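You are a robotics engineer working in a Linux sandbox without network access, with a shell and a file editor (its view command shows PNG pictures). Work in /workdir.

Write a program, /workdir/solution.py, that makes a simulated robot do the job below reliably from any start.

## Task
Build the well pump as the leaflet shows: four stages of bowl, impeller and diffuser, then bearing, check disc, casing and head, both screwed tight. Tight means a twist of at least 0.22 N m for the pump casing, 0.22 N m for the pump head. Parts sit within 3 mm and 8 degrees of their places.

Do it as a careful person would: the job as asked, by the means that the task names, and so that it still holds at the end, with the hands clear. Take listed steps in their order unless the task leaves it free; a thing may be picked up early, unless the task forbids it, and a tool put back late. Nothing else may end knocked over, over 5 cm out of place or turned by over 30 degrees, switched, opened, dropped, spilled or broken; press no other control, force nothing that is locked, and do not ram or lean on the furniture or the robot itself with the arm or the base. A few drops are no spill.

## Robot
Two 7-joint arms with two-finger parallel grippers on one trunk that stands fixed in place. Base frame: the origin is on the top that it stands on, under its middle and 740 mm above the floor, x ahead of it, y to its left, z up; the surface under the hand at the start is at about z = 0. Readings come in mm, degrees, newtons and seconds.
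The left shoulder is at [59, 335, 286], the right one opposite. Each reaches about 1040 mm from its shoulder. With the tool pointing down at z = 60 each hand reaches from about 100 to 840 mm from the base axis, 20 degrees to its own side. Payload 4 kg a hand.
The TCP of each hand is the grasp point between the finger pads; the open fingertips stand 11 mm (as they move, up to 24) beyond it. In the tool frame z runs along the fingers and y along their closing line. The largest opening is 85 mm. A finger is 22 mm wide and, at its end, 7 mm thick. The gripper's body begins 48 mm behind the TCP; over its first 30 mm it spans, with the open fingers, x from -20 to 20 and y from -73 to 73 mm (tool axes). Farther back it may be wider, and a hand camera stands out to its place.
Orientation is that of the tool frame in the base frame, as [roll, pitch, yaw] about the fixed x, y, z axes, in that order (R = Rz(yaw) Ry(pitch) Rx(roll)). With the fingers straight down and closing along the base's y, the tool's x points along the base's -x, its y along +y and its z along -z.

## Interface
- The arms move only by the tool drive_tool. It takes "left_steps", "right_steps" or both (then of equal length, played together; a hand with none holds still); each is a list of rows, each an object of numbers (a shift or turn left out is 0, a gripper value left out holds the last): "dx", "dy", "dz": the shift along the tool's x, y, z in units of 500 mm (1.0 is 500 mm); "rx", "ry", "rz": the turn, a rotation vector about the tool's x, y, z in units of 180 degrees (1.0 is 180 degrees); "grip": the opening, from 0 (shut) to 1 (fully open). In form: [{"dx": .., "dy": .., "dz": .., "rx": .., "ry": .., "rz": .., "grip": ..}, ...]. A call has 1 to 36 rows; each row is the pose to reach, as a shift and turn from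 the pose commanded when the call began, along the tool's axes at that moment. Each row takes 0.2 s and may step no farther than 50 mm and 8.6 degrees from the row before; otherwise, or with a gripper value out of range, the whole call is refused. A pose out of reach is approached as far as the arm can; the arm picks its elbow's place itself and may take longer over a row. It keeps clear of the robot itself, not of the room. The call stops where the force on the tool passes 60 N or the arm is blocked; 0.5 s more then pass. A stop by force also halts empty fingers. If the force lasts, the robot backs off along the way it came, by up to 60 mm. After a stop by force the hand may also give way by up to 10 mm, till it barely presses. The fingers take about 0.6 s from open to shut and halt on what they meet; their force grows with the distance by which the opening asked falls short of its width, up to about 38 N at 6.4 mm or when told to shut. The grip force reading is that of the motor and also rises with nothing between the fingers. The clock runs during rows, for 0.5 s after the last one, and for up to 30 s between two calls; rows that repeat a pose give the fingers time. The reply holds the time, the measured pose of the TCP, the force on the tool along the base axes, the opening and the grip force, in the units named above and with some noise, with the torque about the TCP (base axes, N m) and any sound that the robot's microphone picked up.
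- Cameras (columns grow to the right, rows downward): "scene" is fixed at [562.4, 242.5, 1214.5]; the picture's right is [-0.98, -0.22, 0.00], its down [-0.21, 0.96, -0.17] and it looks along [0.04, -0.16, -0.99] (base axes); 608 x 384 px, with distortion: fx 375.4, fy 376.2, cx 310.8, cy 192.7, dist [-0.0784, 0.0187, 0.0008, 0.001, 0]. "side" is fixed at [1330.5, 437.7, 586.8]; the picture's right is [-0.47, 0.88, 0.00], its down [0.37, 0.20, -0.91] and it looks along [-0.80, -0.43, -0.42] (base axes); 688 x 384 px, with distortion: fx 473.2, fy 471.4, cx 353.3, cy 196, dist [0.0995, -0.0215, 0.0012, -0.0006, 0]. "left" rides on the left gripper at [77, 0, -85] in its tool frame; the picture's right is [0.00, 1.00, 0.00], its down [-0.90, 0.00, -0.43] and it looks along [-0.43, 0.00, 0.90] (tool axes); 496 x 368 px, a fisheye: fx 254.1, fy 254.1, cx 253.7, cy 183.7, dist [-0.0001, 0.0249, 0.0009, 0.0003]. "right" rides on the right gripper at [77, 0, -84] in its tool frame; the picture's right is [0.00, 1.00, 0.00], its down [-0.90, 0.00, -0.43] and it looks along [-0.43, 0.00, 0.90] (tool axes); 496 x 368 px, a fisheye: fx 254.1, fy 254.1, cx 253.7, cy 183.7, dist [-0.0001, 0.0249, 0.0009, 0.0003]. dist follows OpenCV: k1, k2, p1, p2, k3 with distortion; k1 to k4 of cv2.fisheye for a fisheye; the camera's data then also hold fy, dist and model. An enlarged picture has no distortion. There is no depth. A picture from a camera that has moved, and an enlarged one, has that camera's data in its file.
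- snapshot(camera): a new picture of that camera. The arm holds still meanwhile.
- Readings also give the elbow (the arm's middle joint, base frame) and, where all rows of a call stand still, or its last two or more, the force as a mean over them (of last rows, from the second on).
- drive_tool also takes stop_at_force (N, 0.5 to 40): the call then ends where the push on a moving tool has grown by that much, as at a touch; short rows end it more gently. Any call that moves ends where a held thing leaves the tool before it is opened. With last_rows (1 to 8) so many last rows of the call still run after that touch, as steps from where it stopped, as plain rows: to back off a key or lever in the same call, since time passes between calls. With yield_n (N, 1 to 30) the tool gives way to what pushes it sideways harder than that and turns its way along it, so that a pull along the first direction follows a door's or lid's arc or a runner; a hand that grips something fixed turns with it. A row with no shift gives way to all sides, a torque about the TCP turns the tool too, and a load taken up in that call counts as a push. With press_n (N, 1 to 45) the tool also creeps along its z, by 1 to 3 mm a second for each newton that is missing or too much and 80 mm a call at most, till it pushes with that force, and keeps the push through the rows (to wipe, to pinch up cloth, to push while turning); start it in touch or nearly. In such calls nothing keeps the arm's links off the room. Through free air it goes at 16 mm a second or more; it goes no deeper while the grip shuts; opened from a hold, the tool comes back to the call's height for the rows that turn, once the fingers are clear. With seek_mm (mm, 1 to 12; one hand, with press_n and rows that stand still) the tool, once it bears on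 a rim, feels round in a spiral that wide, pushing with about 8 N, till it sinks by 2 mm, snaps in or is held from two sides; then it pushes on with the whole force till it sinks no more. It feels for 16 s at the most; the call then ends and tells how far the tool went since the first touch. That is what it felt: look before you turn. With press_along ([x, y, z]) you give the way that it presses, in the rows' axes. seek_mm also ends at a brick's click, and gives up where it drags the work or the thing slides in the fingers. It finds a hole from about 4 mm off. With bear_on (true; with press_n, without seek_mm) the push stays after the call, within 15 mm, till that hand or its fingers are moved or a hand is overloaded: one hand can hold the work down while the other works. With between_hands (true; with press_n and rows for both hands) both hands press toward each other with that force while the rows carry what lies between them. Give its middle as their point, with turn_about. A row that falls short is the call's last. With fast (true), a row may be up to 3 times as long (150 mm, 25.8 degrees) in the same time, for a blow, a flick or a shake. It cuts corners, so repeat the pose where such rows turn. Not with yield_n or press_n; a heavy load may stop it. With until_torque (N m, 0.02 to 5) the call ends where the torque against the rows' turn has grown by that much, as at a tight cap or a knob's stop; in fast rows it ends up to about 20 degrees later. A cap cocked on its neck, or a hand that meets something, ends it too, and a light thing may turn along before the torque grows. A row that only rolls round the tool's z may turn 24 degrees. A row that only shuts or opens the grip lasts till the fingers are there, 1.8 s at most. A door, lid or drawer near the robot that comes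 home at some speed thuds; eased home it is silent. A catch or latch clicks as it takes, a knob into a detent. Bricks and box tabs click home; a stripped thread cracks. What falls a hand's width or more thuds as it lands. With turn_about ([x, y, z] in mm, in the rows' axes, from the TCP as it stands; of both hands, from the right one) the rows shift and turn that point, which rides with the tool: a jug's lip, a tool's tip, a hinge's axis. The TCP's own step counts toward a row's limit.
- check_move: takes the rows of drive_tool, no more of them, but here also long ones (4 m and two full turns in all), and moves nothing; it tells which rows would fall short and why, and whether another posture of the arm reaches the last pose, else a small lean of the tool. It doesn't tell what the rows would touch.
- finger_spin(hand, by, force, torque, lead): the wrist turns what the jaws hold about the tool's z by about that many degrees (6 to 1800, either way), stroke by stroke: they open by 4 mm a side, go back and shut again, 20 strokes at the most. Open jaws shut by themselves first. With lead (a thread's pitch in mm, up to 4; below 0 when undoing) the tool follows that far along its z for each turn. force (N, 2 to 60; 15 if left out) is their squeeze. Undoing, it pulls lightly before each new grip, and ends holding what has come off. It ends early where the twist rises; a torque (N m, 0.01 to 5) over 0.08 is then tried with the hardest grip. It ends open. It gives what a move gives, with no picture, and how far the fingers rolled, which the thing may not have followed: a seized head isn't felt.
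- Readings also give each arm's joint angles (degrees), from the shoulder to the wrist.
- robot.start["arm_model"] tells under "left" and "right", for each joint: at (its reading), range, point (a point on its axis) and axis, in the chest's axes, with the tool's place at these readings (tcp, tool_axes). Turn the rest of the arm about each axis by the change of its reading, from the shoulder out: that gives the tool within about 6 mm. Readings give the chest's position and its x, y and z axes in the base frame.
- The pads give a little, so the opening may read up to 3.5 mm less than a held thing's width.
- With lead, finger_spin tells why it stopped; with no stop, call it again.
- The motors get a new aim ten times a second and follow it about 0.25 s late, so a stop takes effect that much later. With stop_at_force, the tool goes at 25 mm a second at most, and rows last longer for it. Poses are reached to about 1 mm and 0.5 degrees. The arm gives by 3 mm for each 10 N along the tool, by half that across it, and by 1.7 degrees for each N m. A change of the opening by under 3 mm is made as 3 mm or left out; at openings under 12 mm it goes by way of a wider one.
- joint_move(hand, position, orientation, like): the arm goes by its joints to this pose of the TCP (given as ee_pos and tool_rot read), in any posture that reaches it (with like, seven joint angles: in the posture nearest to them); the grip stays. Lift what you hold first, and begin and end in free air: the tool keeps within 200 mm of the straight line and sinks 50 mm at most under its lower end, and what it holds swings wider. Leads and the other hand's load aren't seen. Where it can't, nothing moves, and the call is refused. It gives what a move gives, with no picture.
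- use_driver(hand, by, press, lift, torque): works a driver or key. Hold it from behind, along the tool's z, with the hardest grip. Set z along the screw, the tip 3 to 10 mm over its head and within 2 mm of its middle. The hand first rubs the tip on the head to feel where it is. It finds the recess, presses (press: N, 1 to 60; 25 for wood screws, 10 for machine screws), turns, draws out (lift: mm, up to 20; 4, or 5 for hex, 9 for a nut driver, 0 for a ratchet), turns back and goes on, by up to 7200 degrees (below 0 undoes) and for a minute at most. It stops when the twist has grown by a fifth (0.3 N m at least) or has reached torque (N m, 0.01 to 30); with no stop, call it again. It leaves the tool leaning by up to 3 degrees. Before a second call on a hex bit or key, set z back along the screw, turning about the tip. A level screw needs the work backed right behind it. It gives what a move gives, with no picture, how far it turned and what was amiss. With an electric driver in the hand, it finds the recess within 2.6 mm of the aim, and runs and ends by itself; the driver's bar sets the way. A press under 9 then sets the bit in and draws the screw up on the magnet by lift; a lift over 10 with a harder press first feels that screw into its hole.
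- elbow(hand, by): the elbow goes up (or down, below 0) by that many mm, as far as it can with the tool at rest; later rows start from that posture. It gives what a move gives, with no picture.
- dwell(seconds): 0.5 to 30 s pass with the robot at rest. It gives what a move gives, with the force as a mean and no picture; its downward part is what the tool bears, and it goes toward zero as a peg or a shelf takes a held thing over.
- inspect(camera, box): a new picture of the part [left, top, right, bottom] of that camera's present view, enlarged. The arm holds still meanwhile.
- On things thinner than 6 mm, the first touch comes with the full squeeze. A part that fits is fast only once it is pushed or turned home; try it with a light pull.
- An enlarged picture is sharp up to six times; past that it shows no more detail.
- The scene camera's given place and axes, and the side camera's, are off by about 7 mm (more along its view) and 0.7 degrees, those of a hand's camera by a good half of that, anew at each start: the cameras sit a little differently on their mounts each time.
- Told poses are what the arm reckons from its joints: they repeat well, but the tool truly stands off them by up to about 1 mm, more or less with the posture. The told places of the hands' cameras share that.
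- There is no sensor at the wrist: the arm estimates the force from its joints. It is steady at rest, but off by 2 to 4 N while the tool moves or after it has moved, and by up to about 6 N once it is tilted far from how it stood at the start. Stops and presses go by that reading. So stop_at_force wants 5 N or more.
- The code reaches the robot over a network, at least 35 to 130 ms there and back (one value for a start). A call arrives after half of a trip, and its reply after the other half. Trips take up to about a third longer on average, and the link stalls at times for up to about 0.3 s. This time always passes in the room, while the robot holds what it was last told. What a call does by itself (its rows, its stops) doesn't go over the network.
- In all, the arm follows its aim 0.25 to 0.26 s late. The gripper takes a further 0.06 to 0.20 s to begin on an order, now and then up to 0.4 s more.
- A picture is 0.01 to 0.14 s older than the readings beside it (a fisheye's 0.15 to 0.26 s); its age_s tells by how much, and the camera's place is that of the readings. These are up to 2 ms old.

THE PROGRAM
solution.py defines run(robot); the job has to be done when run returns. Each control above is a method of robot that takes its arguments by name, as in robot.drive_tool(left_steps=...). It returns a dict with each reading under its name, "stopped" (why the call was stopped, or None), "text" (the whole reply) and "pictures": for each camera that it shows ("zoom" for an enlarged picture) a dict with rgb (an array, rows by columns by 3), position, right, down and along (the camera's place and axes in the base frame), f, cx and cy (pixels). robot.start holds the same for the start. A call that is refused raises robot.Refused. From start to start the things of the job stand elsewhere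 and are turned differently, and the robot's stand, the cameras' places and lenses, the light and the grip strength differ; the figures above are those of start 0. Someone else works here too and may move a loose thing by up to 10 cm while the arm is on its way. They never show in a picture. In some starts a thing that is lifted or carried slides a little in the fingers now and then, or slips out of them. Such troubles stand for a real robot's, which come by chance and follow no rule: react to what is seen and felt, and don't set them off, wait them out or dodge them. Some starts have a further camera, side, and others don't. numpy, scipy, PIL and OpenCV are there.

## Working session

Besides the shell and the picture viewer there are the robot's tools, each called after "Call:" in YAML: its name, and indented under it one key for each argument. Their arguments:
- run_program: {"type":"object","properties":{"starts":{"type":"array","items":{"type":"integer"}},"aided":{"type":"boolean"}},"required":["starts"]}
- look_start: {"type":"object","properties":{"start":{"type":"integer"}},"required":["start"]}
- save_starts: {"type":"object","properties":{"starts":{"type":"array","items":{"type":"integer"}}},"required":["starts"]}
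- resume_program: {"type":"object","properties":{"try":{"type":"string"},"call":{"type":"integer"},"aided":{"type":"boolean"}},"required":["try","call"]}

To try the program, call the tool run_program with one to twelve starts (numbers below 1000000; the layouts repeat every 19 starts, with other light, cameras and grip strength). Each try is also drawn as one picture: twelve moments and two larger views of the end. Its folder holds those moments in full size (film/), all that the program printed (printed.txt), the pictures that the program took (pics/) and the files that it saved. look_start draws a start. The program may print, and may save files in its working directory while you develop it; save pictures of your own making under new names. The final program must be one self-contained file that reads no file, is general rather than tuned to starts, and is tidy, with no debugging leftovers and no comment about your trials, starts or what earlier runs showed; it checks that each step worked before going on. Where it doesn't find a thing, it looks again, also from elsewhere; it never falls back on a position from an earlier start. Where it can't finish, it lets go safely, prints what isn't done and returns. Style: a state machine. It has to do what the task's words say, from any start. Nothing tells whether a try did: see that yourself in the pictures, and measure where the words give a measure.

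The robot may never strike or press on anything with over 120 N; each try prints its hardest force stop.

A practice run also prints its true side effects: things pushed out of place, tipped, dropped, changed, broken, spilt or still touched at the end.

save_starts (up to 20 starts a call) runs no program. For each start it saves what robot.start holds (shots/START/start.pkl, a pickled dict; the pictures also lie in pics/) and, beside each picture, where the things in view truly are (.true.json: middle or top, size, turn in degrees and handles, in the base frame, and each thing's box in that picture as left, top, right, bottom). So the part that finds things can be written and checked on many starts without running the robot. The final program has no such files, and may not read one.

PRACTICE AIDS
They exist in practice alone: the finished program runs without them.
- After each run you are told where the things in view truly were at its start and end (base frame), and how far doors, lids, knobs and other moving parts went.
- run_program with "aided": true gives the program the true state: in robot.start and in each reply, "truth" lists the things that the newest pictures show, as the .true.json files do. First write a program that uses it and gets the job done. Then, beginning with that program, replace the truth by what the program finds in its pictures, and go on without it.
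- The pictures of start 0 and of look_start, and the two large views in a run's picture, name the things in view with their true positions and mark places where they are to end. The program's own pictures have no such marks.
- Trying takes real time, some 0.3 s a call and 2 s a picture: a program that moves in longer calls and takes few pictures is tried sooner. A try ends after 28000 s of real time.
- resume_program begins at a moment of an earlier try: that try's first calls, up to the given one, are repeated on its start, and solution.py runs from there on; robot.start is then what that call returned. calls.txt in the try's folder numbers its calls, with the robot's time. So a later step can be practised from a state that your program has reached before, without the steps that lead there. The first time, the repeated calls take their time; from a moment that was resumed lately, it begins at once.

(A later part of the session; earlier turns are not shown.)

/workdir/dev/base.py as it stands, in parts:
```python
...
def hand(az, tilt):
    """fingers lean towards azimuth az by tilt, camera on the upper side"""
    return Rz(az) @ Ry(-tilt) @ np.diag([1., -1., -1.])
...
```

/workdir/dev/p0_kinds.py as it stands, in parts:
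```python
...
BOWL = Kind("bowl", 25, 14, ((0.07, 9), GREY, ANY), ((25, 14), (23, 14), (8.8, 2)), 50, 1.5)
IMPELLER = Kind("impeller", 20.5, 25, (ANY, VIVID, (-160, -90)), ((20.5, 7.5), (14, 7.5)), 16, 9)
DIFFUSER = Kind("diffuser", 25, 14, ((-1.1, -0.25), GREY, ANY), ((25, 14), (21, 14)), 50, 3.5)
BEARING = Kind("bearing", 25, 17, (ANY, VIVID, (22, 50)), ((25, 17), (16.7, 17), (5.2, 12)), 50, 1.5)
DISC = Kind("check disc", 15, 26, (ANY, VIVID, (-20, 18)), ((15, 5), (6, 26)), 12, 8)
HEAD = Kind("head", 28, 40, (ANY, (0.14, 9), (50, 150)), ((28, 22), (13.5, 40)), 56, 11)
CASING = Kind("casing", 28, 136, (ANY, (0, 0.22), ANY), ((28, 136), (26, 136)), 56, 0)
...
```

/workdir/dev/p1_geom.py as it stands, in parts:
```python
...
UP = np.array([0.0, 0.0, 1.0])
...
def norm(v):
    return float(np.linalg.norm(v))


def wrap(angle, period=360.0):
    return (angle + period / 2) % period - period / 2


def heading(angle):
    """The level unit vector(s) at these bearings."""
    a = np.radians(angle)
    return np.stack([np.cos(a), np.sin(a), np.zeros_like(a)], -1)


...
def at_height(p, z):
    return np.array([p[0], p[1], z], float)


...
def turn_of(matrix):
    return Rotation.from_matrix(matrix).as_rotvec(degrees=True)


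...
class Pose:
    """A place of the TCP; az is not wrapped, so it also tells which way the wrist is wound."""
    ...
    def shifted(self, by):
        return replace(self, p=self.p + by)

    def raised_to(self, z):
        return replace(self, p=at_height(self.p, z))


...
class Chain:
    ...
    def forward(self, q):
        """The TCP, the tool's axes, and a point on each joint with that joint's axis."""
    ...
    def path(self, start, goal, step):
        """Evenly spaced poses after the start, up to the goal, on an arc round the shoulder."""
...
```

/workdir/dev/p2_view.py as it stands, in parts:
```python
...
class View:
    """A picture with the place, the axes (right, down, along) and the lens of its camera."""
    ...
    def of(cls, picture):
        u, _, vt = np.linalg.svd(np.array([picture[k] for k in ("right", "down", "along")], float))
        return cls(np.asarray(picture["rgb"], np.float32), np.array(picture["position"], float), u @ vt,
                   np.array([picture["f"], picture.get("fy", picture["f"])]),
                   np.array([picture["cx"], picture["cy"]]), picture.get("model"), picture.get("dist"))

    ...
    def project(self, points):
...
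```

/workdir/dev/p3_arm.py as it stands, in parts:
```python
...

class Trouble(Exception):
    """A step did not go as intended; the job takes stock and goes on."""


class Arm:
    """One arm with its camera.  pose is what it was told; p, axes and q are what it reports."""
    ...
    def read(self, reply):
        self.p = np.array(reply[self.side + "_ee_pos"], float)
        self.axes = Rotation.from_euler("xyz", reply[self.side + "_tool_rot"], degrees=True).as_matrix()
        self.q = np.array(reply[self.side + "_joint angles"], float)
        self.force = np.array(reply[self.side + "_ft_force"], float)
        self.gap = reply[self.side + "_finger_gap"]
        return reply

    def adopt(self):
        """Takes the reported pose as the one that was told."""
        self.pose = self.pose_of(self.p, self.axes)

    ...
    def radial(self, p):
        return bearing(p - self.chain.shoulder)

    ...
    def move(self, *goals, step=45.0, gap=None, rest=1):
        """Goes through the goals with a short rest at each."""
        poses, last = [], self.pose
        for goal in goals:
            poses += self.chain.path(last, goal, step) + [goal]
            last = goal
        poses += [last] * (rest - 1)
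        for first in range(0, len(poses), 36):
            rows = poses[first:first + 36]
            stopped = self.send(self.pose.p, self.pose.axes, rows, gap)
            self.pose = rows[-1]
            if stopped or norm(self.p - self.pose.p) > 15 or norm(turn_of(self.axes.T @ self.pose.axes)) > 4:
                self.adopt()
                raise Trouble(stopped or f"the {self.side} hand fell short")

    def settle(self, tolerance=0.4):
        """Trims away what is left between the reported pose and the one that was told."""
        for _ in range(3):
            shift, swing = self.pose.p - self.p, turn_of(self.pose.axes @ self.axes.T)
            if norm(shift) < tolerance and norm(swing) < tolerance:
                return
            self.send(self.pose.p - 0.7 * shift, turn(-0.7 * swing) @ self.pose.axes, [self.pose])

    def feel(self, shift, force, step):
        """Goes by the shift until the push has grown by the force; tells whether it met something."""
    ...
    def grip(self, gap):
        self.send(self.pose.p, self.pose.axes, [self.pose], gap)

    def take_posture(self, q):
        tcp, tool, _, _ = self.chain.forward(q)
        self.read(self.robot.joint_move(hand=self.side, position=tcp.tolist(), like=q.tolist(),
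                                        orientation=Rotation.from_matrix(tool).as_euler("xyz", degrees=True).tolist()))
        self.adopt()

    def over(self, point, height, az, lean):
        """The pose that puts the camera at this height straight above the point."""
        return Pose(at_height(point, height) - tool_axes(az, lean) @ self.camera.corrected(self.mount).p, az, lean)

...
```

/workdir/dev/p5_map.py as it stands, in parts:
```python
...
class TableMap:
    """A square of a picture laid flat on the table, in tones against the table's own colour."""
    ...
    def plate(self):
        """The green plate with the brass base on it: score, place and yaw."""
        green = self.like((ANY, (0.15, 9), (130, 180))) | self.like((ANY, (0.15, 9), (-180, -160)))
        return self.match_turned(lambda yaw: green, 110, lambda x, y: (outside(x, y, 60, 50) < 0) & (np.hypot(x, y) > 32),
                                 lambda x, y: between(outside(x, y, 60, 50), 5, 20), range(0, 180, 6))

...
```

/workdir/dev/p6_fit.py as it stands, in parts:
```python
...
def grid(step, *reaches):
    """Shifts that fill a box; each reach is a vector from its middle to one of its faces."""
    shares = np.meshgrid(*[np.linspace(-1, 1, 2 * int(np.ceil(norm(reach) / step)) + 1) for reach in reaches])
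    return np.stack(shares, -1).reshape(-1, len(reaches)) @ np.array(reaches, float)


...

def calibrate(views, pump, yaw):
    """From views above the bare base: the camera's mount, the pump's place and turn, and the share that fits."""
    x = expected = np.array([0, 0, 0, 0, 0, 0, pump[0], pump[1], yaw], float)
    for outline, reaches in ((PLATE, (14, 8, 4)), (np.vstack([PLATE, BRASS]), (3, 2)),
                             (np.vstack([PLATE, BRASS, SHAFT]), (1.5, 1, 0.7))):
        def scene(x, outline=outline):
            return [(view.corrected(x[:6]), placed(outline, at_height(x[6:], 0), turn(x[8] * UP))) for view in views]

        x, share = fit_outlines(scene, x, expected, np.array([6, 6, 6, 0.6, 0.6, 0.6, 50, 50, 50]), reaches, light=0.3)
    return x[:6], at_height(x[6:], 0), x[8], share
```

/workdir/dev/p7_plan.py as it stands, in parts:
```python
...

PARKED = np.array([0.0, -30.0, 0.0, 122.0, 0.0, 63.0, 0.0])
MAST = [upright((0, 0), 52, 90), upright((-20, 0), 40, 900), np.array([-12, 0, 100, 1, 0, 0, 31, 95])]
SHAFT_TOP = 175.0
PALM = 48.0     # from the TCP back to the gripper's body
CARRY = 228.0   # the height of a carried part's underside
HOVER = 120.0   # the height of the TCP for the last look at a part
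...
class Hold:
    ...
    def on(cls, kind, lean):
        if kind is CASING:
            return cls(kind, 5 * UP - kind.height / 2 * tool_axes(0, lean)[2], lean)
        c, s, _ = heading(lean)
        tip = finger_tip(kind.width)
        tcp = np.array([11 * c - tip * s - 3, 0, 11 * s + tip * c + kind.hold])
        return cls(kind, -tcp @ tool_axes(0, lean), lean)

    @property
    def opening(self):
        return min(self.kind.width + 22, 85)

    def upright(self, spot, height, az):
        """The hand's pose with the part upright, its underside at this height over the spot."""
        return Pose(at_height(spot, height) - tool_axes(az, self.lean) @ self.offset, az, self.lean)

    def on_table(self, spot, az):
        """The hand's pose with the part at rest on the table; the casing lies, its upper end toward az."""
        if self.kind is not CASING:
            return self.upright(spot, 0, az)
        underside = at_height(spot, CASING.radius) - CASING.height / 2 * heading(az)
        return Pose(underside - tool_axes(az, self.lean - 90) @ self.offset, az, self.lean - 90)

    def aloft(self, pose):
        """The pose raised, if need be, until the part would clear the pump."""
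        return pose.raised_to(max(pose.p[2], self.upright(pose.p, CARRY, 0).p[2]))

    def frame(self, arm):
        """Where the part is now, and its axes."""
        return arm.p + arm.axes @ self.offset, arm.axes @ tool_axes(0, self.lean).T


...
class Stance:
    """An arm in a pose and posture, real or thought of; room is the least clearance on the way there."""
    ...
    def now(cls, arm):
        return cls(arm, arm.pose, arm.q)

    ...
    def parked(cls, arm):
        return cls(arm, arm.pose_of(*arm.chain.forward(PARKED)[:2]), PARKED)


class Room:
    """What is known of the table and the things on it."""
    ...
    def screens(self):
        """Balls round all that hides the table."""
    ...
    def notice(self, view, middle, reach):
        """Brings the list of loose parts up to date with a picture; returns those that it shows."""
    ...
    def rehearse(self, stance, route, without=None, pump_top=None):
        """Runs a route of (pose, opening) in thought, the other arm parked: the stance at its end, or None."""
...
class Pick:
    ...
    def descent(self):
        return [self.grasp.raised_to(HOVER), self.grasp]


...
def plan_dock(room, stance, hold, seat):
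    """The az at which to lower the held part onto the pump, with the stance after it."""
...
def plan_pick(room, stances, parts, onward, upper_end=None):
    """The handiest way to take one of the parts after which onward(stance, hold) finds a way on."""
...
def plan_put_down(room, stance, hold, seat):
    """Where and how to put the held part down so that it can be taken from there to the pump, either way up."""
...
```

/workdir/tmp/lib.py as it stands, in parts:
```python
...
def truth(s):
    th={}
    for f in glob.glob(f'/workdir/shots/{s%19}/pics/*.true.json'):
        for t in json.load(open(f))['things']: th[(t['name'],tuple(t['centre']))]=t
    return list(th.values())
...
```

View /workdir/start0/pics/000_scene.png

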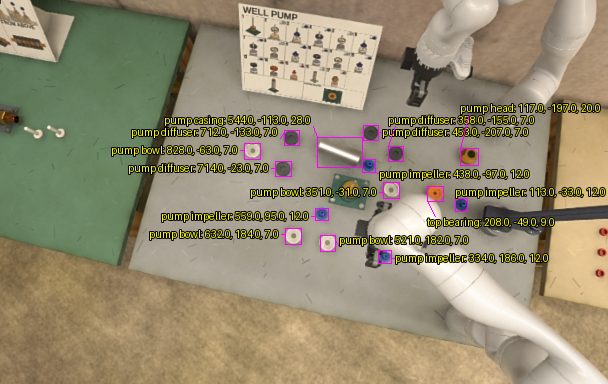

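View /workdir/start0/pics/000_side.png

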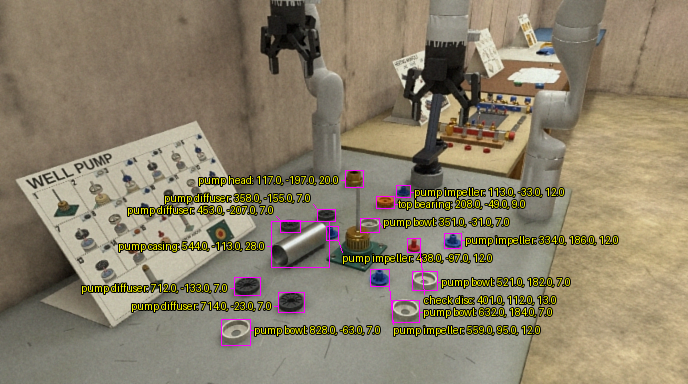

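```bash
cd /workdir && cat dev/e10.py; cat runs/016_start0/printed.txt | cut -c1-330 | head -60; cat tmp/t13.py; cat solution.py | tail -50
```

```text
LEAFLET_LEAN,LEAFLET_WIDTH,LEAFLET_HEIGHT,WALL_BEHIND_LEAFLET=35,430,310,220
MODEL=@MODEL@
def run(robot):
    np.set_printoptions(precision=1,suppress=True,linewidth=200)
    r=robot.dwell(seconds=0.5); robot.start.update({k:v for k,v in r.items() if k!='pictures'}); print(list(robot.start))
    L=Arm(robot,'left'); Rr=Arm(robot,'right'); mL=mount(L)
    CL=Chain(MODEL,'left'); CR=Chain(MODEL,'right')
    S=np.array([485.25,6.0,0.])
    cur=[Pose(L.p,22,30)]
    def mv(goal,step=45,grip=None,**kw):
        poses=[(s.p,s.axes,grip) for s in replace(cur[0],p=L.p).steps_to(goal,step)]
        while poses:
            r=L.drive(poses[:36],**kw); poses=poses[36:]
            if r['stopped']: print(r['stopped']); break
        cur[0]=goal
        return r
    def extra(r): return [l for l in r['text'].split('\n') if not l.startswith(('left_','right_','chest'))]
    def truth():
        r=robot.inspect(camera='side',box=[300,130,460,290]); print([(t['name'],t['centre'],t['yaw'],t['tilt']) for t in r['truth'] if t['name'] in('pump casing','pump head','top bearing','check disc')])
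    C=np.array([544,-113,28.]); H=np.array([117,-197,0.])
    ob=Obstacles([upright(S,78,12),upright(S,30,202),upright([-20,0],60,900),upright(H,28,40)],Leaflet(np.array([700,-270,0.]),np.array([0,-1,0.])),upright(CL.shoulder,50,340),CR.body(Rr.q,85))
    for ln in (-30,-25,-20,-15,-10,0):
        gp=Pose(C-tool_axes(-10,ln)@[0,0,5],-10,ln)
        o=rehearse(CL,L.q,cur[0],[(gp.raised_to(260),80),(gp,80)],ob); print(ln,o)
        if o: break
    opts=[]
    for spot in ([620,100],):
        for az in (-80,):
            sp=Pose(at_height(spot,68)-tool_axes(az,90+ln)@[0,0,5],az,90+ln)
            o2=(0,1,1)
            if o2: opts.append((-min(o2[1],15)-min(o2[2],20),len(opts),sp,at_height(spot,0))); 
    print([(o[0],o[2].az,o[3]) for o in opts])
    _,_,sp,spot=min(opts)
    mv(gp.raised_to(260),grip=80); mv(gp.shifted([0,0,40])); mv(gp,step=15); mv(gp); L.say('at'); L.grip(0); L.say('shut')
    mv(gp.raised_to(100)); L.take(robot.dwell(seconds=1)); L.say('lift'); L.snap()
    mv(gp.raised_to(250)); mv(sp.raised_to(250)); L.say('turned'); L.snap(); truth()
    mv(sp.shifted([0,0,12])); mv(sp.shifted([0,0,-8]),step=2,stop_at_force=7); L.say('set'); print(sp.p); L.grip(80); truth()
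    mv(sp.shifted(-sp.axes[:,2]*70)); mv(cur[0].raised_to(250)); 
    spot=np.array([620.,100,0])
    def fit(c,P,r):
        f=c.rgb.astype(np.float32).sum(2); P=np.array(P,float)
        for w in (6,3,2):
            a=np.arange(0,360,5.); N=heading(a); t=np.linspace(-w,w,61)
            uv=c.project(P+N[:,None]*(r+t)[None,:,None]).astype(np.float32)
            pr=cv2.remap(f,uv[...,0],uv[...,1],cv2.INTER_LINEAR); k=gaussian_filter1d(pr,2,axis=1).argmax(1)
            x=np.linalg.lstsq(np.c_[N[:,:2],np.ones(72)],t[k],rcond=None)[0]; P[:2]+=x[:2]; r+=x[2]
        return P,r
    look=Pose(aim(mL,spot,300,tool_axes(22,30)),22,30); mv(look); c=zoom(L,mL,spot+[0,0,136],75)
    m=np.array(@ML@); c.p=c.p+c.R.T@m[:3]; c.R=Rot.from_rotvec(np.radians(m[3:6])).as_matrix()@c.R
    P,rr=fit(c,spot+[0,0,136],27.3); print('fit',P,rr); spot=at_height(P,0)
    top=Pose(spot+[0,0,136-5],0,0); mv(top.raised_to(200)); mv(top,step=15); mv(top); L.say('top'); L.grip(0); L.say('shut'); 
    off=spot-L.p
    mv(top.raised_to(200)); mv(Pose(np.array([620,100,345.]),0,0)); L.say('lift'); L.snap()
    over=Pose(S+[0,0,210]-off,0,0); mv(over); mv(over); L.snap(); mv(over.shifted([0,0,-22]),step=10); mv(cur[0]);L.snap(); truth()
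    for k in range(8):
        r=mv(over.shifted([0,0,-160]),step=2,stop_at_force=12); z=(L.p+off)[2]; print('stop at',L.p+off,L.F)
        if z<64: break
    truth()
    def spin(zt):
        for i in range(3):
            r=L.take(robot.finger_spin(hand='left',by=1440,force=25,lead=2,torque=0.35)); L.say('spin'); print(extra(r)); truth()
            if r['stopped']: break
        L.grip(85); robot.inspect(camera='side',box=[350,150,420,260])
        az=np.degrees(np.arctan2(L.R[1,0],L.R[0,0])); cur[0]=Pose(L.p,az,0); mv(cur[0].raised_to(290))
    spin(186)
    mv(Pose(np.array([450,20,290.]),0,30))
    ob=Obstacles([upright(S,78,12),upright(S,30,202),upright([-20,0],60,900)],Leaflet(np.array([700,-270,0.]),np.array([0,-1,0.])),upright(CL.shoulder,50,340),CR.body(Rr.q,85))
    opts=[]
    for az in np.arange(-180,150,15.):
        gp=Pose(tcp_for(H,az,30,56,11),az,30)
        o=rehearse(CL,L.q,cur[0],[(gp.raised_to(270),76),(gp,76)],ob)
        if o: opts.append((abs(az-22)/10-min(o[1],15)-min(o[2],20)/2,len(opts),gp))
    gp=min(opts)[2]; print(gp)
    mv(gp.raised_to(270),grip=76); mv(gp.shifted([0,0,30])); mv(gp,step=15); mv(gp); L.grip(0); L.say('head'); L.snap()
    off=L.R.T@(H-L.p); mv(gp.raised_to(270)); over=Pose(S+[0,0,205]-hand(22,30)@off,22,30); mv(over.raised_to(270)); mv(over); mv(over); L.snap()
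    r=mv(over.shifted([0,0,-30]),step=1,stop_at_force=10); print('head at',L.p+L.R@off,L.F); truth()
    L.grip(76); truth(); mv(over.raised_to(270)); mv(Pose(S+[0,0,270],0,0),grip=76); mv(Pose(S+[0,0,187+11+20],0,0),step=15); mv(cur[0])
    spin(0)
    robot.snapshot(camera='left'); robot.inspect(camera='side',box=[350,150,420,260])
['stopped', 'text', 'time', 'left_ee_pos', 'left_tool_rot', 'left_ft_force', 'left_torque', 'left_finger_gap', 'left_finger_force', 'left_joint angles', 'left_elbow', 'right_ee_pos', 'right_tool_rot', 'right_ft_force', 'right_torque', 'right_finger_gap', 'right_finger_force', 'right_joint angles', 'right_elbow', 'chest position'
-30 None
-25 None
-20 None
-15 None
-10 None
0 (array([ 47.7,  62.6,  13.7,  54. , -13.5,  64.7, -25.4]), np.float64(15.977846833282072), np.float64(16.029003350074632))
[(-2, -80, array([620., 100.,   0.]))]
at left t 364.4 p [ 543.9 -112.8   33.1] rpy [179.9   0.2  -9.8] F [1.8 0.1 1. ] T [ 0.1  0.2 -0.2] gap 80.0 0.1 q [ 47.   62.7  12.3  53.6 -12.2  64.9 -26.2] stop None
shut left t 366.1 p [ 544.  -112.8   33.2] rpy [180.    0.2  -9.8] F [ 1.6  0.4 -1.3] T [ 0.   0.1 -0.2] gap 55.6 38.0 q [ 47.   62.7  12.3  53.5 -12.2  65.  -26.2] stop None
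lift left t 368.8 p [ 544.1 -113.2   99.3] rpy [180.    0.2  -9.8] F [ 0.9  1.1 -3.1] T [-0.1  0.1 -0.1] gap 55.6 37.5 q [ 47.6  58.5  14.4  50.1 -12.9  72.8 -26.2] stop None
turned left t 374.5 p [619.  105.7 249.4] rpy [-37.8 -89.6 137.7] F [-1.2 -0.3 -6.3] T [-0.3 -0.   0.3] gap 55.6 37.6 q [-45.  100.2 -94.1  91.2  15.7  34.8  83.3] stop None
[('top bearing', [486.0, 5.0, 171.0], 10.0, 0), ('check disc', [485.0, 6.0, 188.0], 53.0, 0), ('pump casing', [620.0, 100.0, 250.0], 100.0, 0), ('pump head', [117.0, -197.0, 20.0], -75.0, 0)]
stopped in row 10 (left hand): the force on the tool changed by as much as was asked; the commanded pose now lies on the row's line, as far along as the tool got
set left t 378.6 p [618.2 105.3  67.5] rpy [169.2 -89.8 -69.2] F [-0.4 -1.4 -4.3] T [-0.1  0.   0.4] gap 55.6 38.5 q [-44.9 117.9 -88.   81.5  21.4  41.8  98.3] stop stopped in row 10 (left hand): the force on the tool changed by as much as was asked; the commanded pose now lies on the row's line, as far along as the tool got
[619.1 104.9  68. ]
[('top bearing', [486.0, 5.0, 171.0], 10.0, 0), ('check disc', [485.0, 6.0, 188.0], 53.0, 0), ('pump casing', [619.0, 100.0, 68.0], 100.0, 0), ('pump head', [117.0, -197.0, 20.0], -75.0, 0)]
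fit [619.5  99.8 136. ] 27.08240740740741
top left t 390.7 p [618.9  99.5 131.5] rpy [-179.9   -0.1    0.1] F [2.7 1.5 1. ] T [-0.2  0.4 -0.1] gap 80.0 0.2 q [  -1.7   63.5  -65.    63.2 -124.8  -82.2  126.8] stop None
shut left t 392.4 p [619.   99.8 131.5] rpy [-179.9   -0.1    0.1] F [1.5 1.  1.9] T [-0.1  0.3 -0.1] gap 55.2 37.6 q [  -1.8   63.5  -65.1   63.3 -124.8  -82.1  126.8] stop None
lift left t 394.7 p [620.2 100.7 345.3] rpy [179.7   0.   -0.4] F [ 2.2  0.5 -5. ] T [ 0.1  0.5 -0.1] gap 55.2 37.7 q [   9.    53.8  -67.    30.  -127.7 -110.5  141.8] stop None
[('top bearing', [486.0, 5.0, 171.0], 10.0, 0), ('check disc', [485.0, 6.0, 188.0], 53.0, 0), ('pump casing', [485.0, 6.0, 256.0], 100.0, 0), ('pump head', [117.0, -197.0, 20.0], -75.0, 0)]
stopped in row 34 (left hand): the force on the tool changed by as much as was asked; the commanded pose now lies on the row's line, as far along as the tool got
stop at [485.5   4.9  61.6] [ 2.3  0.  -1.6]
[('top bearing', [485.0, 6.0, 171.0], 10.0, 0), ('check disc', [485.0, 6.0, 188.0], 53.0, 0), ('pump casing', [485.0, 5.0, 129.0], 100.0, 0), ('pump head', [117.0, -197.0, 20.0], -75.0, 0)]
spin left t 474.3 p [485.    5.5 189. ] rpy [-179.9    0.2  -60. ] F [ 1.3 -2.   0.5] T [ 0.3  0.2 -0.1] gap 69.5 0.1 q [   4.5   60.2  -80.4   76.4 -121.1  -88.9  162.1] stop None
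['time: 474.3', 'fingers rolled: 780.0', 'strokes: 5']
[('top bearing', [485.0, 6.0, 171.0], 10.0, 0), ('check disc', [485.0, 6.0, 188.0], 53.0, 0), ('pump casing', [485.0, 5.0, 125.0], 41.0, 0), ('pump head', [117.0, -197.0, 20.0], -75.0, 0)]
spin left t 513.2 p [485.5   5.3 187.8] rpy [179.9  -0.1  60.1] F [ 1.4  0.6 -0.3] T [ 0.   0.3 -0.2] gap 69.5 0.0 q [   8.7   49.   -58.8   76.8 -138.3  -76.5   52.3] stop the twist at the wrist rose to the torque asked for
['time: 513.2', 'fingers rolled: 295.0', 'strokes: 4', 'stopped: the twist at the wrist rose to the torque asked for']
[('top bearing', [485.0, 6.0, 171.0], 10.0, 0), ('check disc', [485.0, 6.0, 188.0], 53.0, 0), ('pump casing', [485.0, 5.0, 123.0], 102.0, 0), ('pump head', [117.0, -197.0, 20.0], -75.0, 0)]
Pose(p=array([ 117. , -193.5,   33.9]), az=np.float64(-90.0), lean=30)
head left t 527.3 p [ 117.  -193.1   33.3] rpy [-179.7  -30.   -90. ] F [ 0.4  0.4 -1.6] T [-0.1  0.2 -0.1] gap 55.6 37.3 q [ 41.   65.8 -65.3 119.8 -65.4 -49.   95.8] stop None
stopped in row 23 (left hand): the force on the tool changed by as much as was asked; the commanded pose now lies on the row's line, as far along as the tool got
head at [484.8   4.8 189.7] [ 2.3  0.2 -2.2]
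[('top bearing', [485.0, 6.0, 171.0], 10.0, 0), ('check disc', [485.0, 6.0, 188.0], 53.0, 0), ('pump casing', [485.0, 5.0, 123.0], 102.0, 0), ('pump head', [485.0, 5.0, 209.0], 34.0, 0)]
[('top bearing', [485.0, 6.0, 171.0], 10.0, 0), ('check disc', [485.0, 6.0, 188.0], 53.0, 0), ('pump casing', [485.0, 5.0, 123.0], 102.0, 0), ('pump head', [485.0, 5.0, 209.0], 34.0, 0)]
spin left t 605.9 p [485.5   5.3 213.5] rpy [179.5   0.  -50.2] F [ 0.9  1.  -1.6] T [-0.1  0.2 -0.1] gap 69.5 0.1 q [   4.4   58.7  -81.6   73.8 -122.7  -91.2  153.9] stop None
['time: 605.9', 'fingers rolled: 770.0', 'strokes: 5']
[('top bearing', [485.0, 6.0, 171.0], 10.0, 0), ('check disc', [485.0, 6.0, 188.0], 53.0, 0), ('pump casing', [485.0, 5.0, 123.0], 102.0, 0), ('pump head', [485.0, 5.0, 205.0], -16.0, 0)]
spin left t 644.9 p [485.5   5.1 211.3] rpy [-179.4    0.6   62.3] F [ 0.2 -1.7 -0.3] T [ 0.3  0.2 -0. ] gap 69.2 0.1 q [   8.5   48.4  -60.4   73.6 -139.6  -80.5   51.6] stop the twist at the wrist rose to the torque asked for
['time: 644.9', 'fingers rolled: 280.0', 'strokes: 4', 'stopped: the twist at the wrist rose to the torque asked for']
[('top bearing', [485.0, 6.0, 171.0], 10.0, 0), ('check disc', [485.0, 6.0, 188.0], 53.0, 0), ('pump casing', [485.0, 5.0, 123.0], 100.0, 0), ('pump head', [485.0, 5.0, 203.0], 33.0, 0)]
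from lib import *
import time
S=mod('p1_geom.py','p0_kinds.py','p2_view.py','p4_room.py','p5_map.py')
PARKED=np.array([0,-30,0,122,0,63,0.]); ims=[]; good={}; bad={}; crops=[]
def crop(M,p): return M.view.sample(p+np.stack(np.meshgrid(np.arange(100,-100,-1.25),np.arange(100,-100,-1.25),[10],indexing='ij'),-1)[:,:,0])[0]
for s in range(19):
    run=f'017_start{s}' if s<10 else f'018_start{s}'; st=start(s); T=truth(s)
    ch=[S.Chain(st,k) for k in('left','right')]
    balls=np.vstack([c.body(PARKED,85) for c in ch]+[[[*c.shoulder[:2],z,62] for c in ch for z in range(10,290,40)]]+[[[-20,0,z,55] for z in (10,50)]+[[x,0,100,40] for x in(-20,10,40)]])
    v=S.View.of(pic(pics(run,'*scene')[-1]))
    M=S.TableMap(v,[450,0],660,balls,cell=4.); pl=M.plate(); lf=M.leaflet(pl[1],pl[2])[1]
    print(s,round(pl[0],2),pl[1][:2],lf.foot[:2],end=" | ")
    B=np.vstack([balls,[[*pl[1][:2],z,r] for z,r in((10,50),(45,40),(80,12),(100,12),(120,12),(140,12),(160,12))]])
    fs=[f for f in pics(run,'*zoom')[:6] if pic(f)['position'][2]>900]
    for f in fs+pics(run,'*left')[1:2]+pics(run,'*right')[1:2]:
        v=S.View.of(pic(f)); 
        if v.p[2]>900:
            d=np.linalg.solve(v.axes,[*((v.size/2-v.middle)/v.focal),1]); mid=v.p-d*v.p[2]/d[2]; reach=340
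        else: mid=v.p; reach=450
        M=S.TableMap(v,mid,reach,B,lf); M.shown&=(M.points[...,0]>-20)
        for p in M.parts():
            if p is None: continue
            c=[(np.linalg.norm(np.array(u['centre'][:2])-p.p[:2]),i) for i,u in enumerate(T) if p.kind.name in u['name']]
            d,i=min(c) if c else (999,0); hand=v.p[2]<900
            rec=(p.score,p.yaw,d,abs(S.wrap(p.yaw-T[i]['yaw'],180)),s,i,hand)
            (good if d<(42 if p.kind is not S.CASING else 60) else bad).setdefault(p.kind.name,[]).append(rec+(crop(M,p.p),))
pickle.dump((good,bad),open('det.pkl','wb'))
np.set_printoptions(precision=2)
for k,g in sorted(good.items()):
    g=np.array([x[:7] for x in g],float); b=np.array([x[:7] for x in bad.get(k,[(0,)*7])],float)
    print(k,len(g),'score',np.percentile(g[:,0],[0,5,20,50]),'out',np.percentile(g[:,1],[0,5,20,50]),'| false',len(b),np.sort(b[:,0])[::-1][:5],np.sort(b[:,1])[::-1][:6], np.percentile(g[:,3],[50,90,100]) if k=='casing' else '')
for s in range(19):
    seen={x[5] for g in good.values() for x in g if x[4]==s}; m=[(u['name'],u['centre']) for i,u in enumerate(truth(s)) if i not in seen]
    if m: print('missed',s,m)
                self.pose = start.shifted(shift * ((self.p - start.p) @ shift) / (shift @ shift))
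                return True
            self.pose = rows[-1]
        return False

    def grip(self, gap):
        self.send(self.pose.p, self.pose.axes, [self.pose], gap)

    def take_posture(self, q):
        tcp, tool, _, _ = self.chain.forward(q)
        self.read(self.robot.joint_move(hand=self.side, position=tcp.tolist(), like=q.tolist(),
                                        orientation=Rotation.from_matrix(tool).as_euler("xyz", degrees=True).tolist()))
        self.adopt()

    def over(self, point, height, az, lean):
        """The pose that puts the camera at this height straight above the point."""
        return Pose(at_height(point, height) - tool_axes(az, lean) @ self.camera.corrected(self.mount).p, az, lean)

    def look(self, point=None, radius=None):
        """A picture from the hand's camera; enlarged round the point if one is given."""
        if point is None:
            picture = self.robot.snapshot(camera=self.side)["pictures"][self.side]
        else:
            now = replace(self.camera, p=self.p + self.axes @ self.camera.p, axes=self.camera.axes @ self.axes.T)
            box = now.corrected(self.mount).box_round(point, radius)
            picture = self.robot.inspect(camera=self.side, box=box)["pictures"]["zoom"]
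        return View.of(picture).corrected(self.mount)


PARKED=np.array([0,-30,0,122,0,63,0.])
def run(robot):
    np.set_printoptions(precision=1,suppress=True,linewidth=200)
    arms=[Arm(robot,s) for s in('left','right')]
    for a in arms: a.take_posture(PARKED)
    v=View.of(robot.snapshot(camera='scene')['pictures']['scene'])
    for x in (80,420,760):
        for y in (-330,330):
            c=np.array([[x+a*230,y+b*340,0] for a in(-1,1) for b in(-1,1)],float); px=v.project(c)
            lo=np.clip(px.min(0),0,v.size-1); hi=np.clip(px.max(0),0,v.size-1)
            if (hi-lo).min()>20: robot.inspect(camera='scene',box=[int(t) for t in(*lo,*hi)])
    for a in arms: a.look()
    X,Y=np.meshgrid(np.arange(200,540,2.),np.arange(-200,200,2.),indexing='ij'); G=np.stack([X,Y,0*X+8],-1)
    c,ok=v.sample(G); g=((c[...,1]>1.3*c[...,0])&(c[...,1]>c[...,2])&ok).astype(np.float32)
    k=cv2.blur(g,(61,61)); m=k>0.97*k.max(); P=at_height(G[m].mean(0),0)
    a=arms[0]; home=a.pose; r=a.radial(P)
    for az,h in ((r+20,400),(r+70,340),(r+20,340),(r-50,340)):
        a.move(a.over(P,h,az,35),rest=3); 
        if h>380: a.look()
        a.look(at_height(P,5),95); a.look(at_height(P,172),25)
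        
```

```bash
cd /workdir && cat > dev/p8_job.py <<'EOF'
# ---------------------------------------------------------------- the job

# The leaflet's steps: each part with the height at which its underside comes to rest.
STEPS = [(kind, seat + 25 * stage) for stage in range(4)
         for kind, seat in ((BOWL, 63), (IMPELLER, 67), (DIFFUSER, 74))]
STEPS += [(BEARING, 163), (DISC, 175), (CASING, 61), (HEAD, 189)]
PITCH, THREAD = 2.0, 6.0   # of both screw joints: the advance in one turn, and in all
TIGHT = 0.35               # N m, well over the 0.22 that is asked for
X, Y = heading(0.0), heading(90.0)


class Job:
    """The state machine.  Each state is a method that does one thing, checks it, and returns the next state."""

    def __init__(self, robot):
        self.robot = robot
        self.arms = [Arm(robot, side) for side in ("left", "right")]
        self.room = Room(self.arms)
        self.steps = list(STEPS)
        self.arm, self.pick, self.hold = self.arms[0], None, None
        self.scene_shift = np.zeros(3)
        self.upper_end, self.upside_down = None, False
        self.setbacks = self.misses = 0

    def run(self):
        state = self.find_pump
        while state:
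            try:
                state = state()
            except (Trouble, self.robot.Refused) as trouble:
                print(f"{self.kind.name}, {state.__name__}: {trouble}")
                self.setbacks += 1
                state = self.recover if self.setbacks < 6 else self.give_up

    @property
    def kind(self):
        return self.steps[0][0]

    @property
    def seat(self):
        return self.steps[0][1]

    @property
    def height(self):
        """The height of the held part's underside."""
        return self.hold.frame(self.arm)[0][2]

    def use(self, arm):
        """Makes this the working arm; the other one keeps out of its way."""
        if arm is not self.arm:
            self.arm.park()
            self.arm = arm

    def go_if_clear(self, pose, gap):
        """Takes the empty hand over the top to the pose if the way is clear; tells whether it did."""
        level = max(pose.p[2], self.arm.pose.p[2], 270)
        route = [self.arm.pose.raised_to(level), pose.raised_to(level), pose]
        if not self.room.rehearse(Stance.now(self.arm), [(goal, gap) for goal in route], pump_top=30):
            return False
        self.arm.move(*route, gap=gap, rest=3)
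        return True

    def look_round(self):
        view = self.arm.look()
        return self.room.notice(view, view.p, min(view.p[2], 450))

    def scene(self, box=None):
        picture = (self.robot.inspect(camera="scene", box=box)["pictures"]["zoom"] if box
                   else self.robot.snapshot(camera="scene")["pictures"]["scene"])
        view = View.of(picture)
        return replace(view, p=view.p + self.scene_shift)

    # ------------------------------------------------------------ getting to know the table

    def find_pump(self):
        for arm in self.arms:
            arm.park()
        for look in (self.scene, *(arm.look for arm in self.arms)):
            table = TableMap(look(), (450, 0), 660, self.room.screens(), cell=4.0)
            score, pump, yaw = table.plate()
            if score > 0.45:
                score, leaflet = table.leaflet(pump, yaw)
                self.room.pump, self.room.leaflet = pump, leaflet if score > 0.35 else None
                return self.calibrate
        raise Trouble("the base is not to be seen")

    def calibrate(self):
        """Each hand's camera measures the base, and with it its own place on the hand."""
        room = self.room
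        for arm in reversed(self.arms):
            if arm.pump is not None:
                continue
            self.use(arm)
            views, score, way = [], 0, np.sign(arm.chain.shoulder[1])
            for turned in (20, 70, -50, -20, 45, -75):
                az = arm.radial(room.pump) + way * (turned + 7 * self.setbacks)
                if len(views) < 3 and self.go_if_clear(arm.over(room.pump, 360, az, 35), 85):
                    if score < 0.4:
                        wide = arm.look()
                        score, pump, yaw = TableMap(wide, wide.p, 160, []).plate()
                    views += [arm.look(pump, 95)] if score >= 0.4 else []
            if len(views) < 2:
                raise Trouble("the base was not seen from enough sides")
            mount, pump, yaw, share = calibrate(views, pump, yaw)
            if share < 0.55:
                raise Trouble("the base does not look as it should")
            arm.mount, arm.pump, arm.shaft_yaw = mount, pump, yaw
            shift = pump - at_height(room.pump, 0)
            self.scene_shift, room.pump = self.scene_shift + shift, pump
            if room.leaflet:
                room.leaflet.foot += shift
        return self.survey

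    def survey(self):
        """Lists the loose parts from the scene camera and both hands' cameras."""
        for arm in self.arms:
            arm.park()
        whole = self.scene()
        for middle in product((200, 700), (-400, 0, 400), (0,)):
            corners = whole.project(middle + grid(999, 300 * X, 300 * Y))
            low, high = (np.clip(end, 0, whole.size - 1) for end in (corners.min(0), corners.max(0)))
            if (high - low).min() > 40:
                self.room.notice(self.scene([int(v) for v in (*low, *high)]), middle, 320)
        for arm in self.arms:
            self.use(arm)
            self.look_round()
        return self.choose

    def search(self):
        """Sweeps the table with the hands' cameras until a part of the wanted kind shows."""
        for arm in self.arms:
            self.use(arm)
            for radius, angle in [(380, a) for a in range(-90, 91, 36)] + [(680, a) for a in range(66, -67, -22)]:
                spot = arm.chain.shoulder + radius * heading(angle + 9 * self.setbacks)
                if self.go_if_clear(arm.over(spot, 420, arm.radial(spot), 30), 85):
                    if any(part.kind is self.kind for part in self.look_round()):
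                        return self.choose
        raise Trouble("no such part is to be seen")

    # ------------------------------------------------------------ taking a part

    def choose(self):
        parts = [part for part in self.room.parts if part.kind is self.kind]
        if not parts:
            return self.search
        stances = [Stance.now(self.arm)] + [Stance.parked(arm) for arm in self.arms if arm is not self.arm]
        for onward in (plan_dock, plan_put_down):
            _, self.pick = plan_pick(self.room, stances, parts, lambda *held: onward(self.room, *held, self.seat),
                                     self.upper_end)
            if self.pick:
                return self.approach
            if not self.arm.is_parked:
                self.arm.park()
                return self.choose
        self.room.parts = [part for part in self.room.parts if part not in parts]
        raise Trouble("there is no room to take it")

    def approach(self):
        """Hovers over the chosen part and measures it and its neighbours from there."""
        pick, room, kind = self.pick, self.room, self.kind
        self.use(pick.arm)
        arm = self.arm
        arm.move(*pick.approach(arm.pose), gap=pick.hold.opening, rest=3)
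        arm.settle()
        seen = [part for part in self.look_round() if part.kind is kind and norm(part.p - pick.part.p) < 40]
        self.misses += 1
        if self.misses > 12:
            raise Trouble("no such part could be taken")
        if not seen:
            room.parts = [part for part in room.parts if part is not pick.part]
            return self.choose
        part, az = seen[0], pick.az
        if kind is CASING:
            part.p, part.yaw, share = fit_lying_casing(arm.look(at_height(part.p, 28), 100), part)
            az += wrap(part.yaw - az, 180)
        else:
            view = arm.look(at_height(part.p, kind.height / 2), kind.radius + 14)
            p, _, share = fit_round(view, kind, part.p, np.eye(3), grid(0.7, 7 * X, 7 * Y), (9, 9, 0.05, 0.05, 0.05))
            part.p = at_height(p, 0)
        self.pick = replace(pick, part=part, az=az)
        if share < 0.4:
            room.failures.append((part.p, az))
            return self.choose
        route = [(pose, pick.hold.opening) for pose in self.pick.descent()]
        if norm(part.p - pick.part.p) > 25 or not room.rehearse(Stance.now(arm), route, part):
            return self.choose
        return self.grasp

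    def grasp(self):
        arm, pick = self.arm, self.pick
        self.room.failures.append((pick.part.p, pick.az))
        arm.move(pick.grasp.raised_to(HOVER), pick.grasp.shifted(50 * UP))
        if arm.feel(-50 * UP, 10, 5.0):
            raise Trouble("the fingers met something on their way down")
        arm.settle()
        arm.grip(0)
        if abs(arm.gap - self.kind.width) > 3.5:
            raise Trouble(f"the fingers shut to {arm.gap:.0f} mm")
        self.hold, self.upside_down = pick.hold, False
        self.room.parts.remove(pick.part)
        self.room.failures.pop()
        arm.move(self.hold.aloft(arm.pose))
        return self.carry

    # ------------------------------------------------------------ putting it on

    def gauge(self):
        """Measures how the part sits in the hand; tells whether the picture was clear."""
        arm, kind = self.arm, self.kind
        p, axes = self.hold.frame(arm)
        view = arm.look(p + axes[:, 2] * kind.circles[0][1], kind.radius + 10)
        shifts = grid(0.7, 6 * axes[:, 0], 0.7 * axes[:, 1], 6 * axes[:, 2])
        p, axes, share = fit_round(view, kind, p, axes, shifts, (5, 1, 5, 0.05, 0.05))
        if share < 0.4:
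            return False
        twist = fit_bore(view, p, axes) if kind is IMPELLER else 0.0
        self.hold = replace(self.hold, offset=arm.axes.T @ (p - arm.p), twist=twist)
        return True

    def carry(self):
        """Brings the part over the shaft, upright and turned to fit."""
        arm = self.arm
        for _ in range(2 if self.kind is IMPELLER else 1):
            _, az = plan_dock(self.room, Stance.now(arm), self.hold, self.seat)
            if az is None:
                return self.put_down
            arm.move(self.hold.upright(arm.pump, CARRY, az), rest=3)
            if not self.gauge():
                return self.put_down
        return self.insert

    def lower(self, to, force, step):
        """Lowers the part until its underside is at this height; tells whether it met something first."""
        return self.arm.feel((to - self.height) * UP, force, step)

    def insert(self):
        arm, hold, seat = self.arm, self.hold, self.seat
        az = arm.pose.az
        if self.kind is IMPELLER:
            az += wrap(arm.shaft_yaw - hold.twist - az, 60)
        entry = max(SHAFT_TOP, self.room.built) + 5
        for nudge in (0 * X, 0.8 * X, -0.8 * X, 0.8 * Y, -0.8 * Y):
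            arm.move(hold.upright(arm.pump + nudge, entry, az))
            arm.settle()
            if self.kind is IMPELLER:
                if self.lower(SHAFT_TOP - 12, 25, 1.5) and self.height > SHAFT_TOP - 5:
                    continue
                self.lower(seat + 3, 40, 5.0)
                self.lower(seat - 12, 12, 1.0)
            elif not self.lower(seat + 6, 12, 5.0):
                self.lower(seat - 10, 10, 1.0)
            if self.height < seat + 2.5:
                return self.check
            entry = min(entry, self.height + 5)
        raise Trouble(f"it sticks {self.height - seat:.0f} mm over its seat")

    def measure(self, low, high):
        """The height of the part on the pump, looked for between these heights; None if it is not seen."""
        arm, kind = self.arm, self.kind
        p = at_height(arm.pump, (low + high) / 2)
        view = arm.look(p + kind.circles[0][1] * UP, kind.radius + 12)
        shifts = grid(0.7, 2 * X, 2 * Y, (high - low) / 2 * UP)
        p, _, share = fit_round(view, kind, p, np.eye(3), shifts, (2, 2, 20, 0.05, 0.05))
        return p[2] if share > 0.3 else None

    def check(self):
        """Lets go and sees whether the part rests on its seat."""
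        arm = self.arm
        arm.grip(self.hold.opening)
        height = self.measure(self.seat - 9, self.seat + 9)
        if self.kind is CASING and height is not None and height < self.seat - THREAD / 2:
            arm.grip(0)
            self.upside_down = True
            arm.feel((self.room.built + 8 - self.height) * UP, 20, 5.0)
            arm.move(self.hold.aloft(arm.pose))
            return self.put_down
        arm.move(self.hold.aloft(arm.pose).shifted(25 * UP))
        self.hold = None
        self.room.built = max(self.room.built, self.seat + self.kind.height)
        return self.tighten if self.kind in (CASING, HEAD) else self.advance

    def tighten(self):
        """Screws the part down from above until the twist rises."""
        arm, rolled = self.arm, 0.0
        level = self.seat + (131 if self.kind is CASING else 29)
        if not any(self.go_if_clear(Pose(at_height(arm.pump, 270), arm.radial(arm.pump) + turned, 0.0), 76)
                   for turned in (0, 30, -30, 60, -60)):
            raise Trouble("the hand cannot get over the pump")
        arm.settle()
        if arm.feel((level - 270) * UP, 10, 5.0):
            raise Trouble("the fingers met something on their way down")
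        while rolled < 2000:
            reply = arm.read(self.robot.finger_spin(hand=arm.side, by=1440, force=25, lead=PITCH, torque=TIGHT))
            arm.adopt()
            rolled += reply["fingers rolled"]
            if reply["stopped"]:
                break
        arm.grip(85)
        self.measure(self.seat - 12, self.seat + 3)
        arm.move(arm.pose.raised_to(290))
        return self.advance

    def advance(self):
        self.steps.pop(0)
        self.setbacks = self.misses = 0
        return self.choose if self.steps else self.finish

    def finish(self):
        for arm in self.arms:
            arm.park()
        print("The pump is built and screwed tight.")

    # ------------------------------------------------------------ when something goes wrong

    def put_down(self):
        """Sets the held part on a free spot, to be taken afresh."""
        arm, hold = self.arm, self.hold
        _, part = plan_put_down(self.room, Stance.now(arm), hold, self.seat)
        if not part:
            raise Trouble("there is no free spot for it")
        down = hold.on_table(part.p, part.yaw)
        arm.move(hold.aloft(down), down.shifted(60 * UP))
        self.room.parts.append(part)
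        if arm.feel(-54 * UP, 10, 5.0):
            raise Trouble("the spot is not free")
        arm.feel(-12 * UP, 7, 1.0)
        arm.grip(hold.opening)
        if self.upside_down or self.upper_end is not None:
            self.upper_end = part.yaw + 180 * self.upside_down
        self.hold = None
        arm.move(hold.aloft(down))
        return self.choose

    def recover(self):
        arm = self.arm
        arm.read(self.robot.dwell(seconds=1))
        if self.hold and abs(arm.gap - self.kind.width) < 4:
            arm.move(self.hold.aloft(arm.pose))
            return self.put_down
        self.hold = None
        if self.room.pump is None:
            return self.find_pump
        if any(arm.pump is None for arm in self.arms):
            return self.calibrate
        arm.grip(self.pick.hold.opening if self.pick else 85)
        return self.survey

    def give_up(self):
        print("Not done:", ", ".join(kind.name for kind, _ in self.steps))


def run(robot):
    Job(robot).run()
EOF
python3 - <<'EOF'
import re
s=open('dev/p3_arm.py').read()
s=s.replace('''    def take_posture(self, q):
        tcp, tool, _, _ = self.chain.forward(q)
        self.read(self.robot.joint_move(hand=self.side, position=tcp.tolist(), like=q.tolist(),
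                                        orientation=Rotation.from_matrix(tool).as_euler("xyz", degrees=True).tolist()))
        self.adopt()
''','''    @property
    def is_parked(self):
        return np.abs(self.q - PARKED).max() < 20

    def park(self):
        """Lifts the empty hand and folds the arm away in front of its shoulder."""
        if self.is_parked:
            return
        if self.p[2] < 320:
            self.move(self.pose.raised_to(330))
        tcp, tool, _, _ = self.chain.forward(PARKED)
        angles = Rotation.from_matrix(tool).as_euler("xyz", degrees=True)
        self.read(self.robot.joint_move(hand=self.side, position=tcp.tolist(), orientation=angles.tolist(),
                                        like=PARKED.tolist()))
        self.adopt()
''').replace('''class Trouble(Exception):''','''PARKED = np.array([0.0, -30.0, 0.0, 122.0, 0.0, 63.0, 0.0])


class Trouble(Exception):''').replace('''            poses += self.chain.path(last, goal, step) + [goal]
            last = goal
        poses += [last] * (rest - 1)''','''            if norm(goal.p - last.p) + abs(goal.az - last.az) + abs(goal.lean - last.lean) > 0.01:
                poses += self.chain.path(last, goal, step) + [goal]
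            last = goal
        poses += [last] * (rest - 1)''')
open('dev/p3_arm.py','w').write(s)
s=open('dev/p7_plan.py').read()
s=s.replace('PARKED = np.array([0.0, -30.0, 0.0, 122.0, 0.0, 63.0, 0.0])\n','')
open('dev/p7_plan.py','w').write(s)
EOF
cat > dev/dbg.py <<'EOF'
import time as _t, pickle as _pk, os as _os
np.set_printoptions(precision=1, suppress=True, linewidth=220)
_LOG = open('log.txt', 'w'); _J = [None]; _last = {}; _FITS = []; _N = [0, 0]
def _log(*a): print(f"[{_N[0]} {_last.get('time', 0):.0f}s]", *a, file=_LOG, flush=True)
class _Spy:
    def __init__(s, r): s._r = r; s.start = r.start; s.Refused = r.Refused
    def __getattr__(s, k):
        f = getattr(s._r, k)
        def g(**kw):
            r = f(**kw); _N[0] += 1; _last.update({k: v for k, v in r.items() if k != 'pictures'})
            if r.get('pictures') and k in ('snapshot', 'inspect'): _N[1] += 1
            ex = [l for l in r['text'].split('\n') if not l.startswith(('left_', 'right_', 'chest', 'time', 'Picture', 'picture')) and 'as was asked' not in l and l.strip()]
            if ex and k not in ('snapshot', 'inspect'): _log('   text', k, str(ex)[:300])
            return r
        return g
def _wrap_state(name):
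    f = getattr(Job, name)
    def g(self):
        a = self.arm; _log(name, 16 - len(self.steps), self.steps and self.kind.name, a.side[0], a.p, f'az {a.pose.az:.0f} lean {a.pose.lean:.0f} gap {a.gap}')
        t = _t.process_time()
        try: r = f(self)
        except Exception as e: _log('   !!', repr(e)[:250], self.arm.p, self.arm.gap, self.arm.q); raise
        if name == 'choose' and self.pick: k = self.pick; _log('   pick', k.arm.side, k.part.p, f'az {k.az:.0f} lean {k.hold.lean} cpu {_t.process_time() - t:.1f}')
        if name == 'calibrate': _log('   cal', *[(a.mount.round(2).tolist(), a.pump.round(2).tolist(), round(a.shaft_yaw, 2)) for a in self.arms], self.room.leaflet)
        if name == 'survey': _log('   parts', [(p.kind.name[:4], int(p.p[0]), int(p.p[1])) for p in self.room.parts])
        return r
    g.__name__ = name; setattr(Job, name, g)
for _n in 'find_pump calibrate survey search choose approach grasp carry insert check tighten finish put_down recover give_up inspect_pump regrip take_off turn_over'.split():
    if hasattr(Job, _n): _wrap_state(_n)
def _keep(tag, view, **kw):
    _FITS.append(dict(tag=tag, call=_N[0], state=_J[0] and len(_J[0].steps), view=dict(p=view.p, axes=view.axes, focal=view.focal, middle=view.middle, model=view.model, dist=view.dist), png=cv2.imencode('.png', view.rgb.astype(np.uint8))[1], truth=_last.get('truth'), arm=(_J[0].arm.p, _J[0].arm.axes, _J[0].arm.gap), **kw))
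    with open('fits.pkl', 'ab') as f: _pk.dump(_FITS.pop(), f)
def _near(name, p):
    c = [t for t in _last.get('truth') or [] if name in t['name']]
    return [(t['centre'], t['yaw'], t['tilt']) for t in sorted(c, key=lambda t: norm(np.array(t['centre']) - p))[:1]]
_fr = fit_round
def fit_round(view, kind, p, axes, *a, **k):
    import sys
    r = _fr(view, kind, p, axes, *a, **k); tag = sys._getframe(1).f_code.co_name
    _log('   fit', tag, kind.name, r[0], 'd', (r[0] - p) @ axes, 'tilt', turn_of(axes.T @ r[1])[:2], f'share {r[2]:.2f}', _near(kind.name, r[0]))
    _keep(tag, view, kind=kind.name, p0=p, axes0=axes, out=r); return r
_fl = fit_lying_casing
def fit_lying_casing(view, part):
    r = _fl(view, part); _log('   fit lying', part.p, part.yaw, '->', r[0], f'{r[1]:.1f} share {r[2]:.2f}', _near('casing', r[0])); _keep('lying', view, kind='casing', p0=part.p, yaw0=part.yaw, out=r); return r
_fb = fit_bore
def fit_bore(*a):
    r = _fb(*a); _log('   bore', r); return r
_cal = calibrate
def calibrate(*a):
    r = _cal(*a); _log(f'   share {r[3]:.2f} views {len(a[0])}'); return r
_feel = Arm.feel
def _f2(self, shift, force, step):
    r = _feel(self, shift, force, step); j = _J[0]
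    if r or j.hold: _log('   feel', shift[2].round(1), force, r, 'F', self.force, 'part', j.hold and self.pump is not None and j.hold.frame(self)[0] - self.pump)
    return r
Arm.feel = _f2
_notice = Room.notice
def _n2(self, view, middle, reach):
    r = _notice(self, view, middle, reach); _log('   seen', [(p.kind.name[:4], int(p.p[0]), int(p.p[1]), round(float(p.score), 2)) for p in r])
    _keep('notice', view, middle=middle, reach=reach, balls=self.screens(), leaflet=self.leaflet and (self.leaflet.foot, self.leaflet.back, self.leaflet.wall)); return r
Room.notice = _n2
def run(robot):
    t = _t.time(); _J[0] = j = Job(_Spy(robot)); j.run(); _log('end', _N, f'real {_t.time() - t:.0f}s cpu {_t.process_time():.0f}')
EOF
cat > mk.sh <<'EOF'
#!/bin/sh
cd /workdir && python3 tmp/mk.py dev/p1_geom.py dev/p0_kinds.py dev/p2_view.py dev/p3_arm.py dev/p4_room.py dev/p5_map.py dev/p6_fit.py dev/p7_plan.py dev/p8_job.py "$@" && python3 -c "import solution" && wc -l solution.py
EOF
chmod +x mk.sh; ./mk.sh dev/dbg.py; grep -rn "fingers rolled" runs/01*/printed.txt | head -3 | cut -c1-200; python3 - <<'EOF'
import sys; sys.path.insert(0,'tmp')
from lib import *
print([(s,u['yaw']) for s in range(19) for u in truth(s) if 'casing' in u['name']])
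EOF
```

```text
1352 solution.py
runs/013_start0/printed.txt:31:['time: 417.4', 'fingers rolled: 0.0', 'strokes: 0', 'stopped: the jaws are shut, and hold nothing']
runs/013_start0/printed.txt:34:['time: 419.5', 'fingers rolled: 0.0', 'strokes: 0', 'stopped: the jaws are shut, and hold nothing']
runs/013_start0/printed.txt:37:['time: 421.7', 'fingers rolled: 0.0', 'strokes: 0', 'stopped: the jaws are shut, and hold nothing']
[(0, -10.0), (1, -1.0), (2, 131.0), (3, 158.0), (4, -128.0), (5, -159.0), (6, -128.0), (7, 10.0), (8, -64.0), (9, 44.0), (10, -50.0), (11, 30.0), (12, 77.0), (13, -112.0), (14, -31.0), (15, 140.0), (16, 7.0), (17, 85.0), (18, 120.0)]
```

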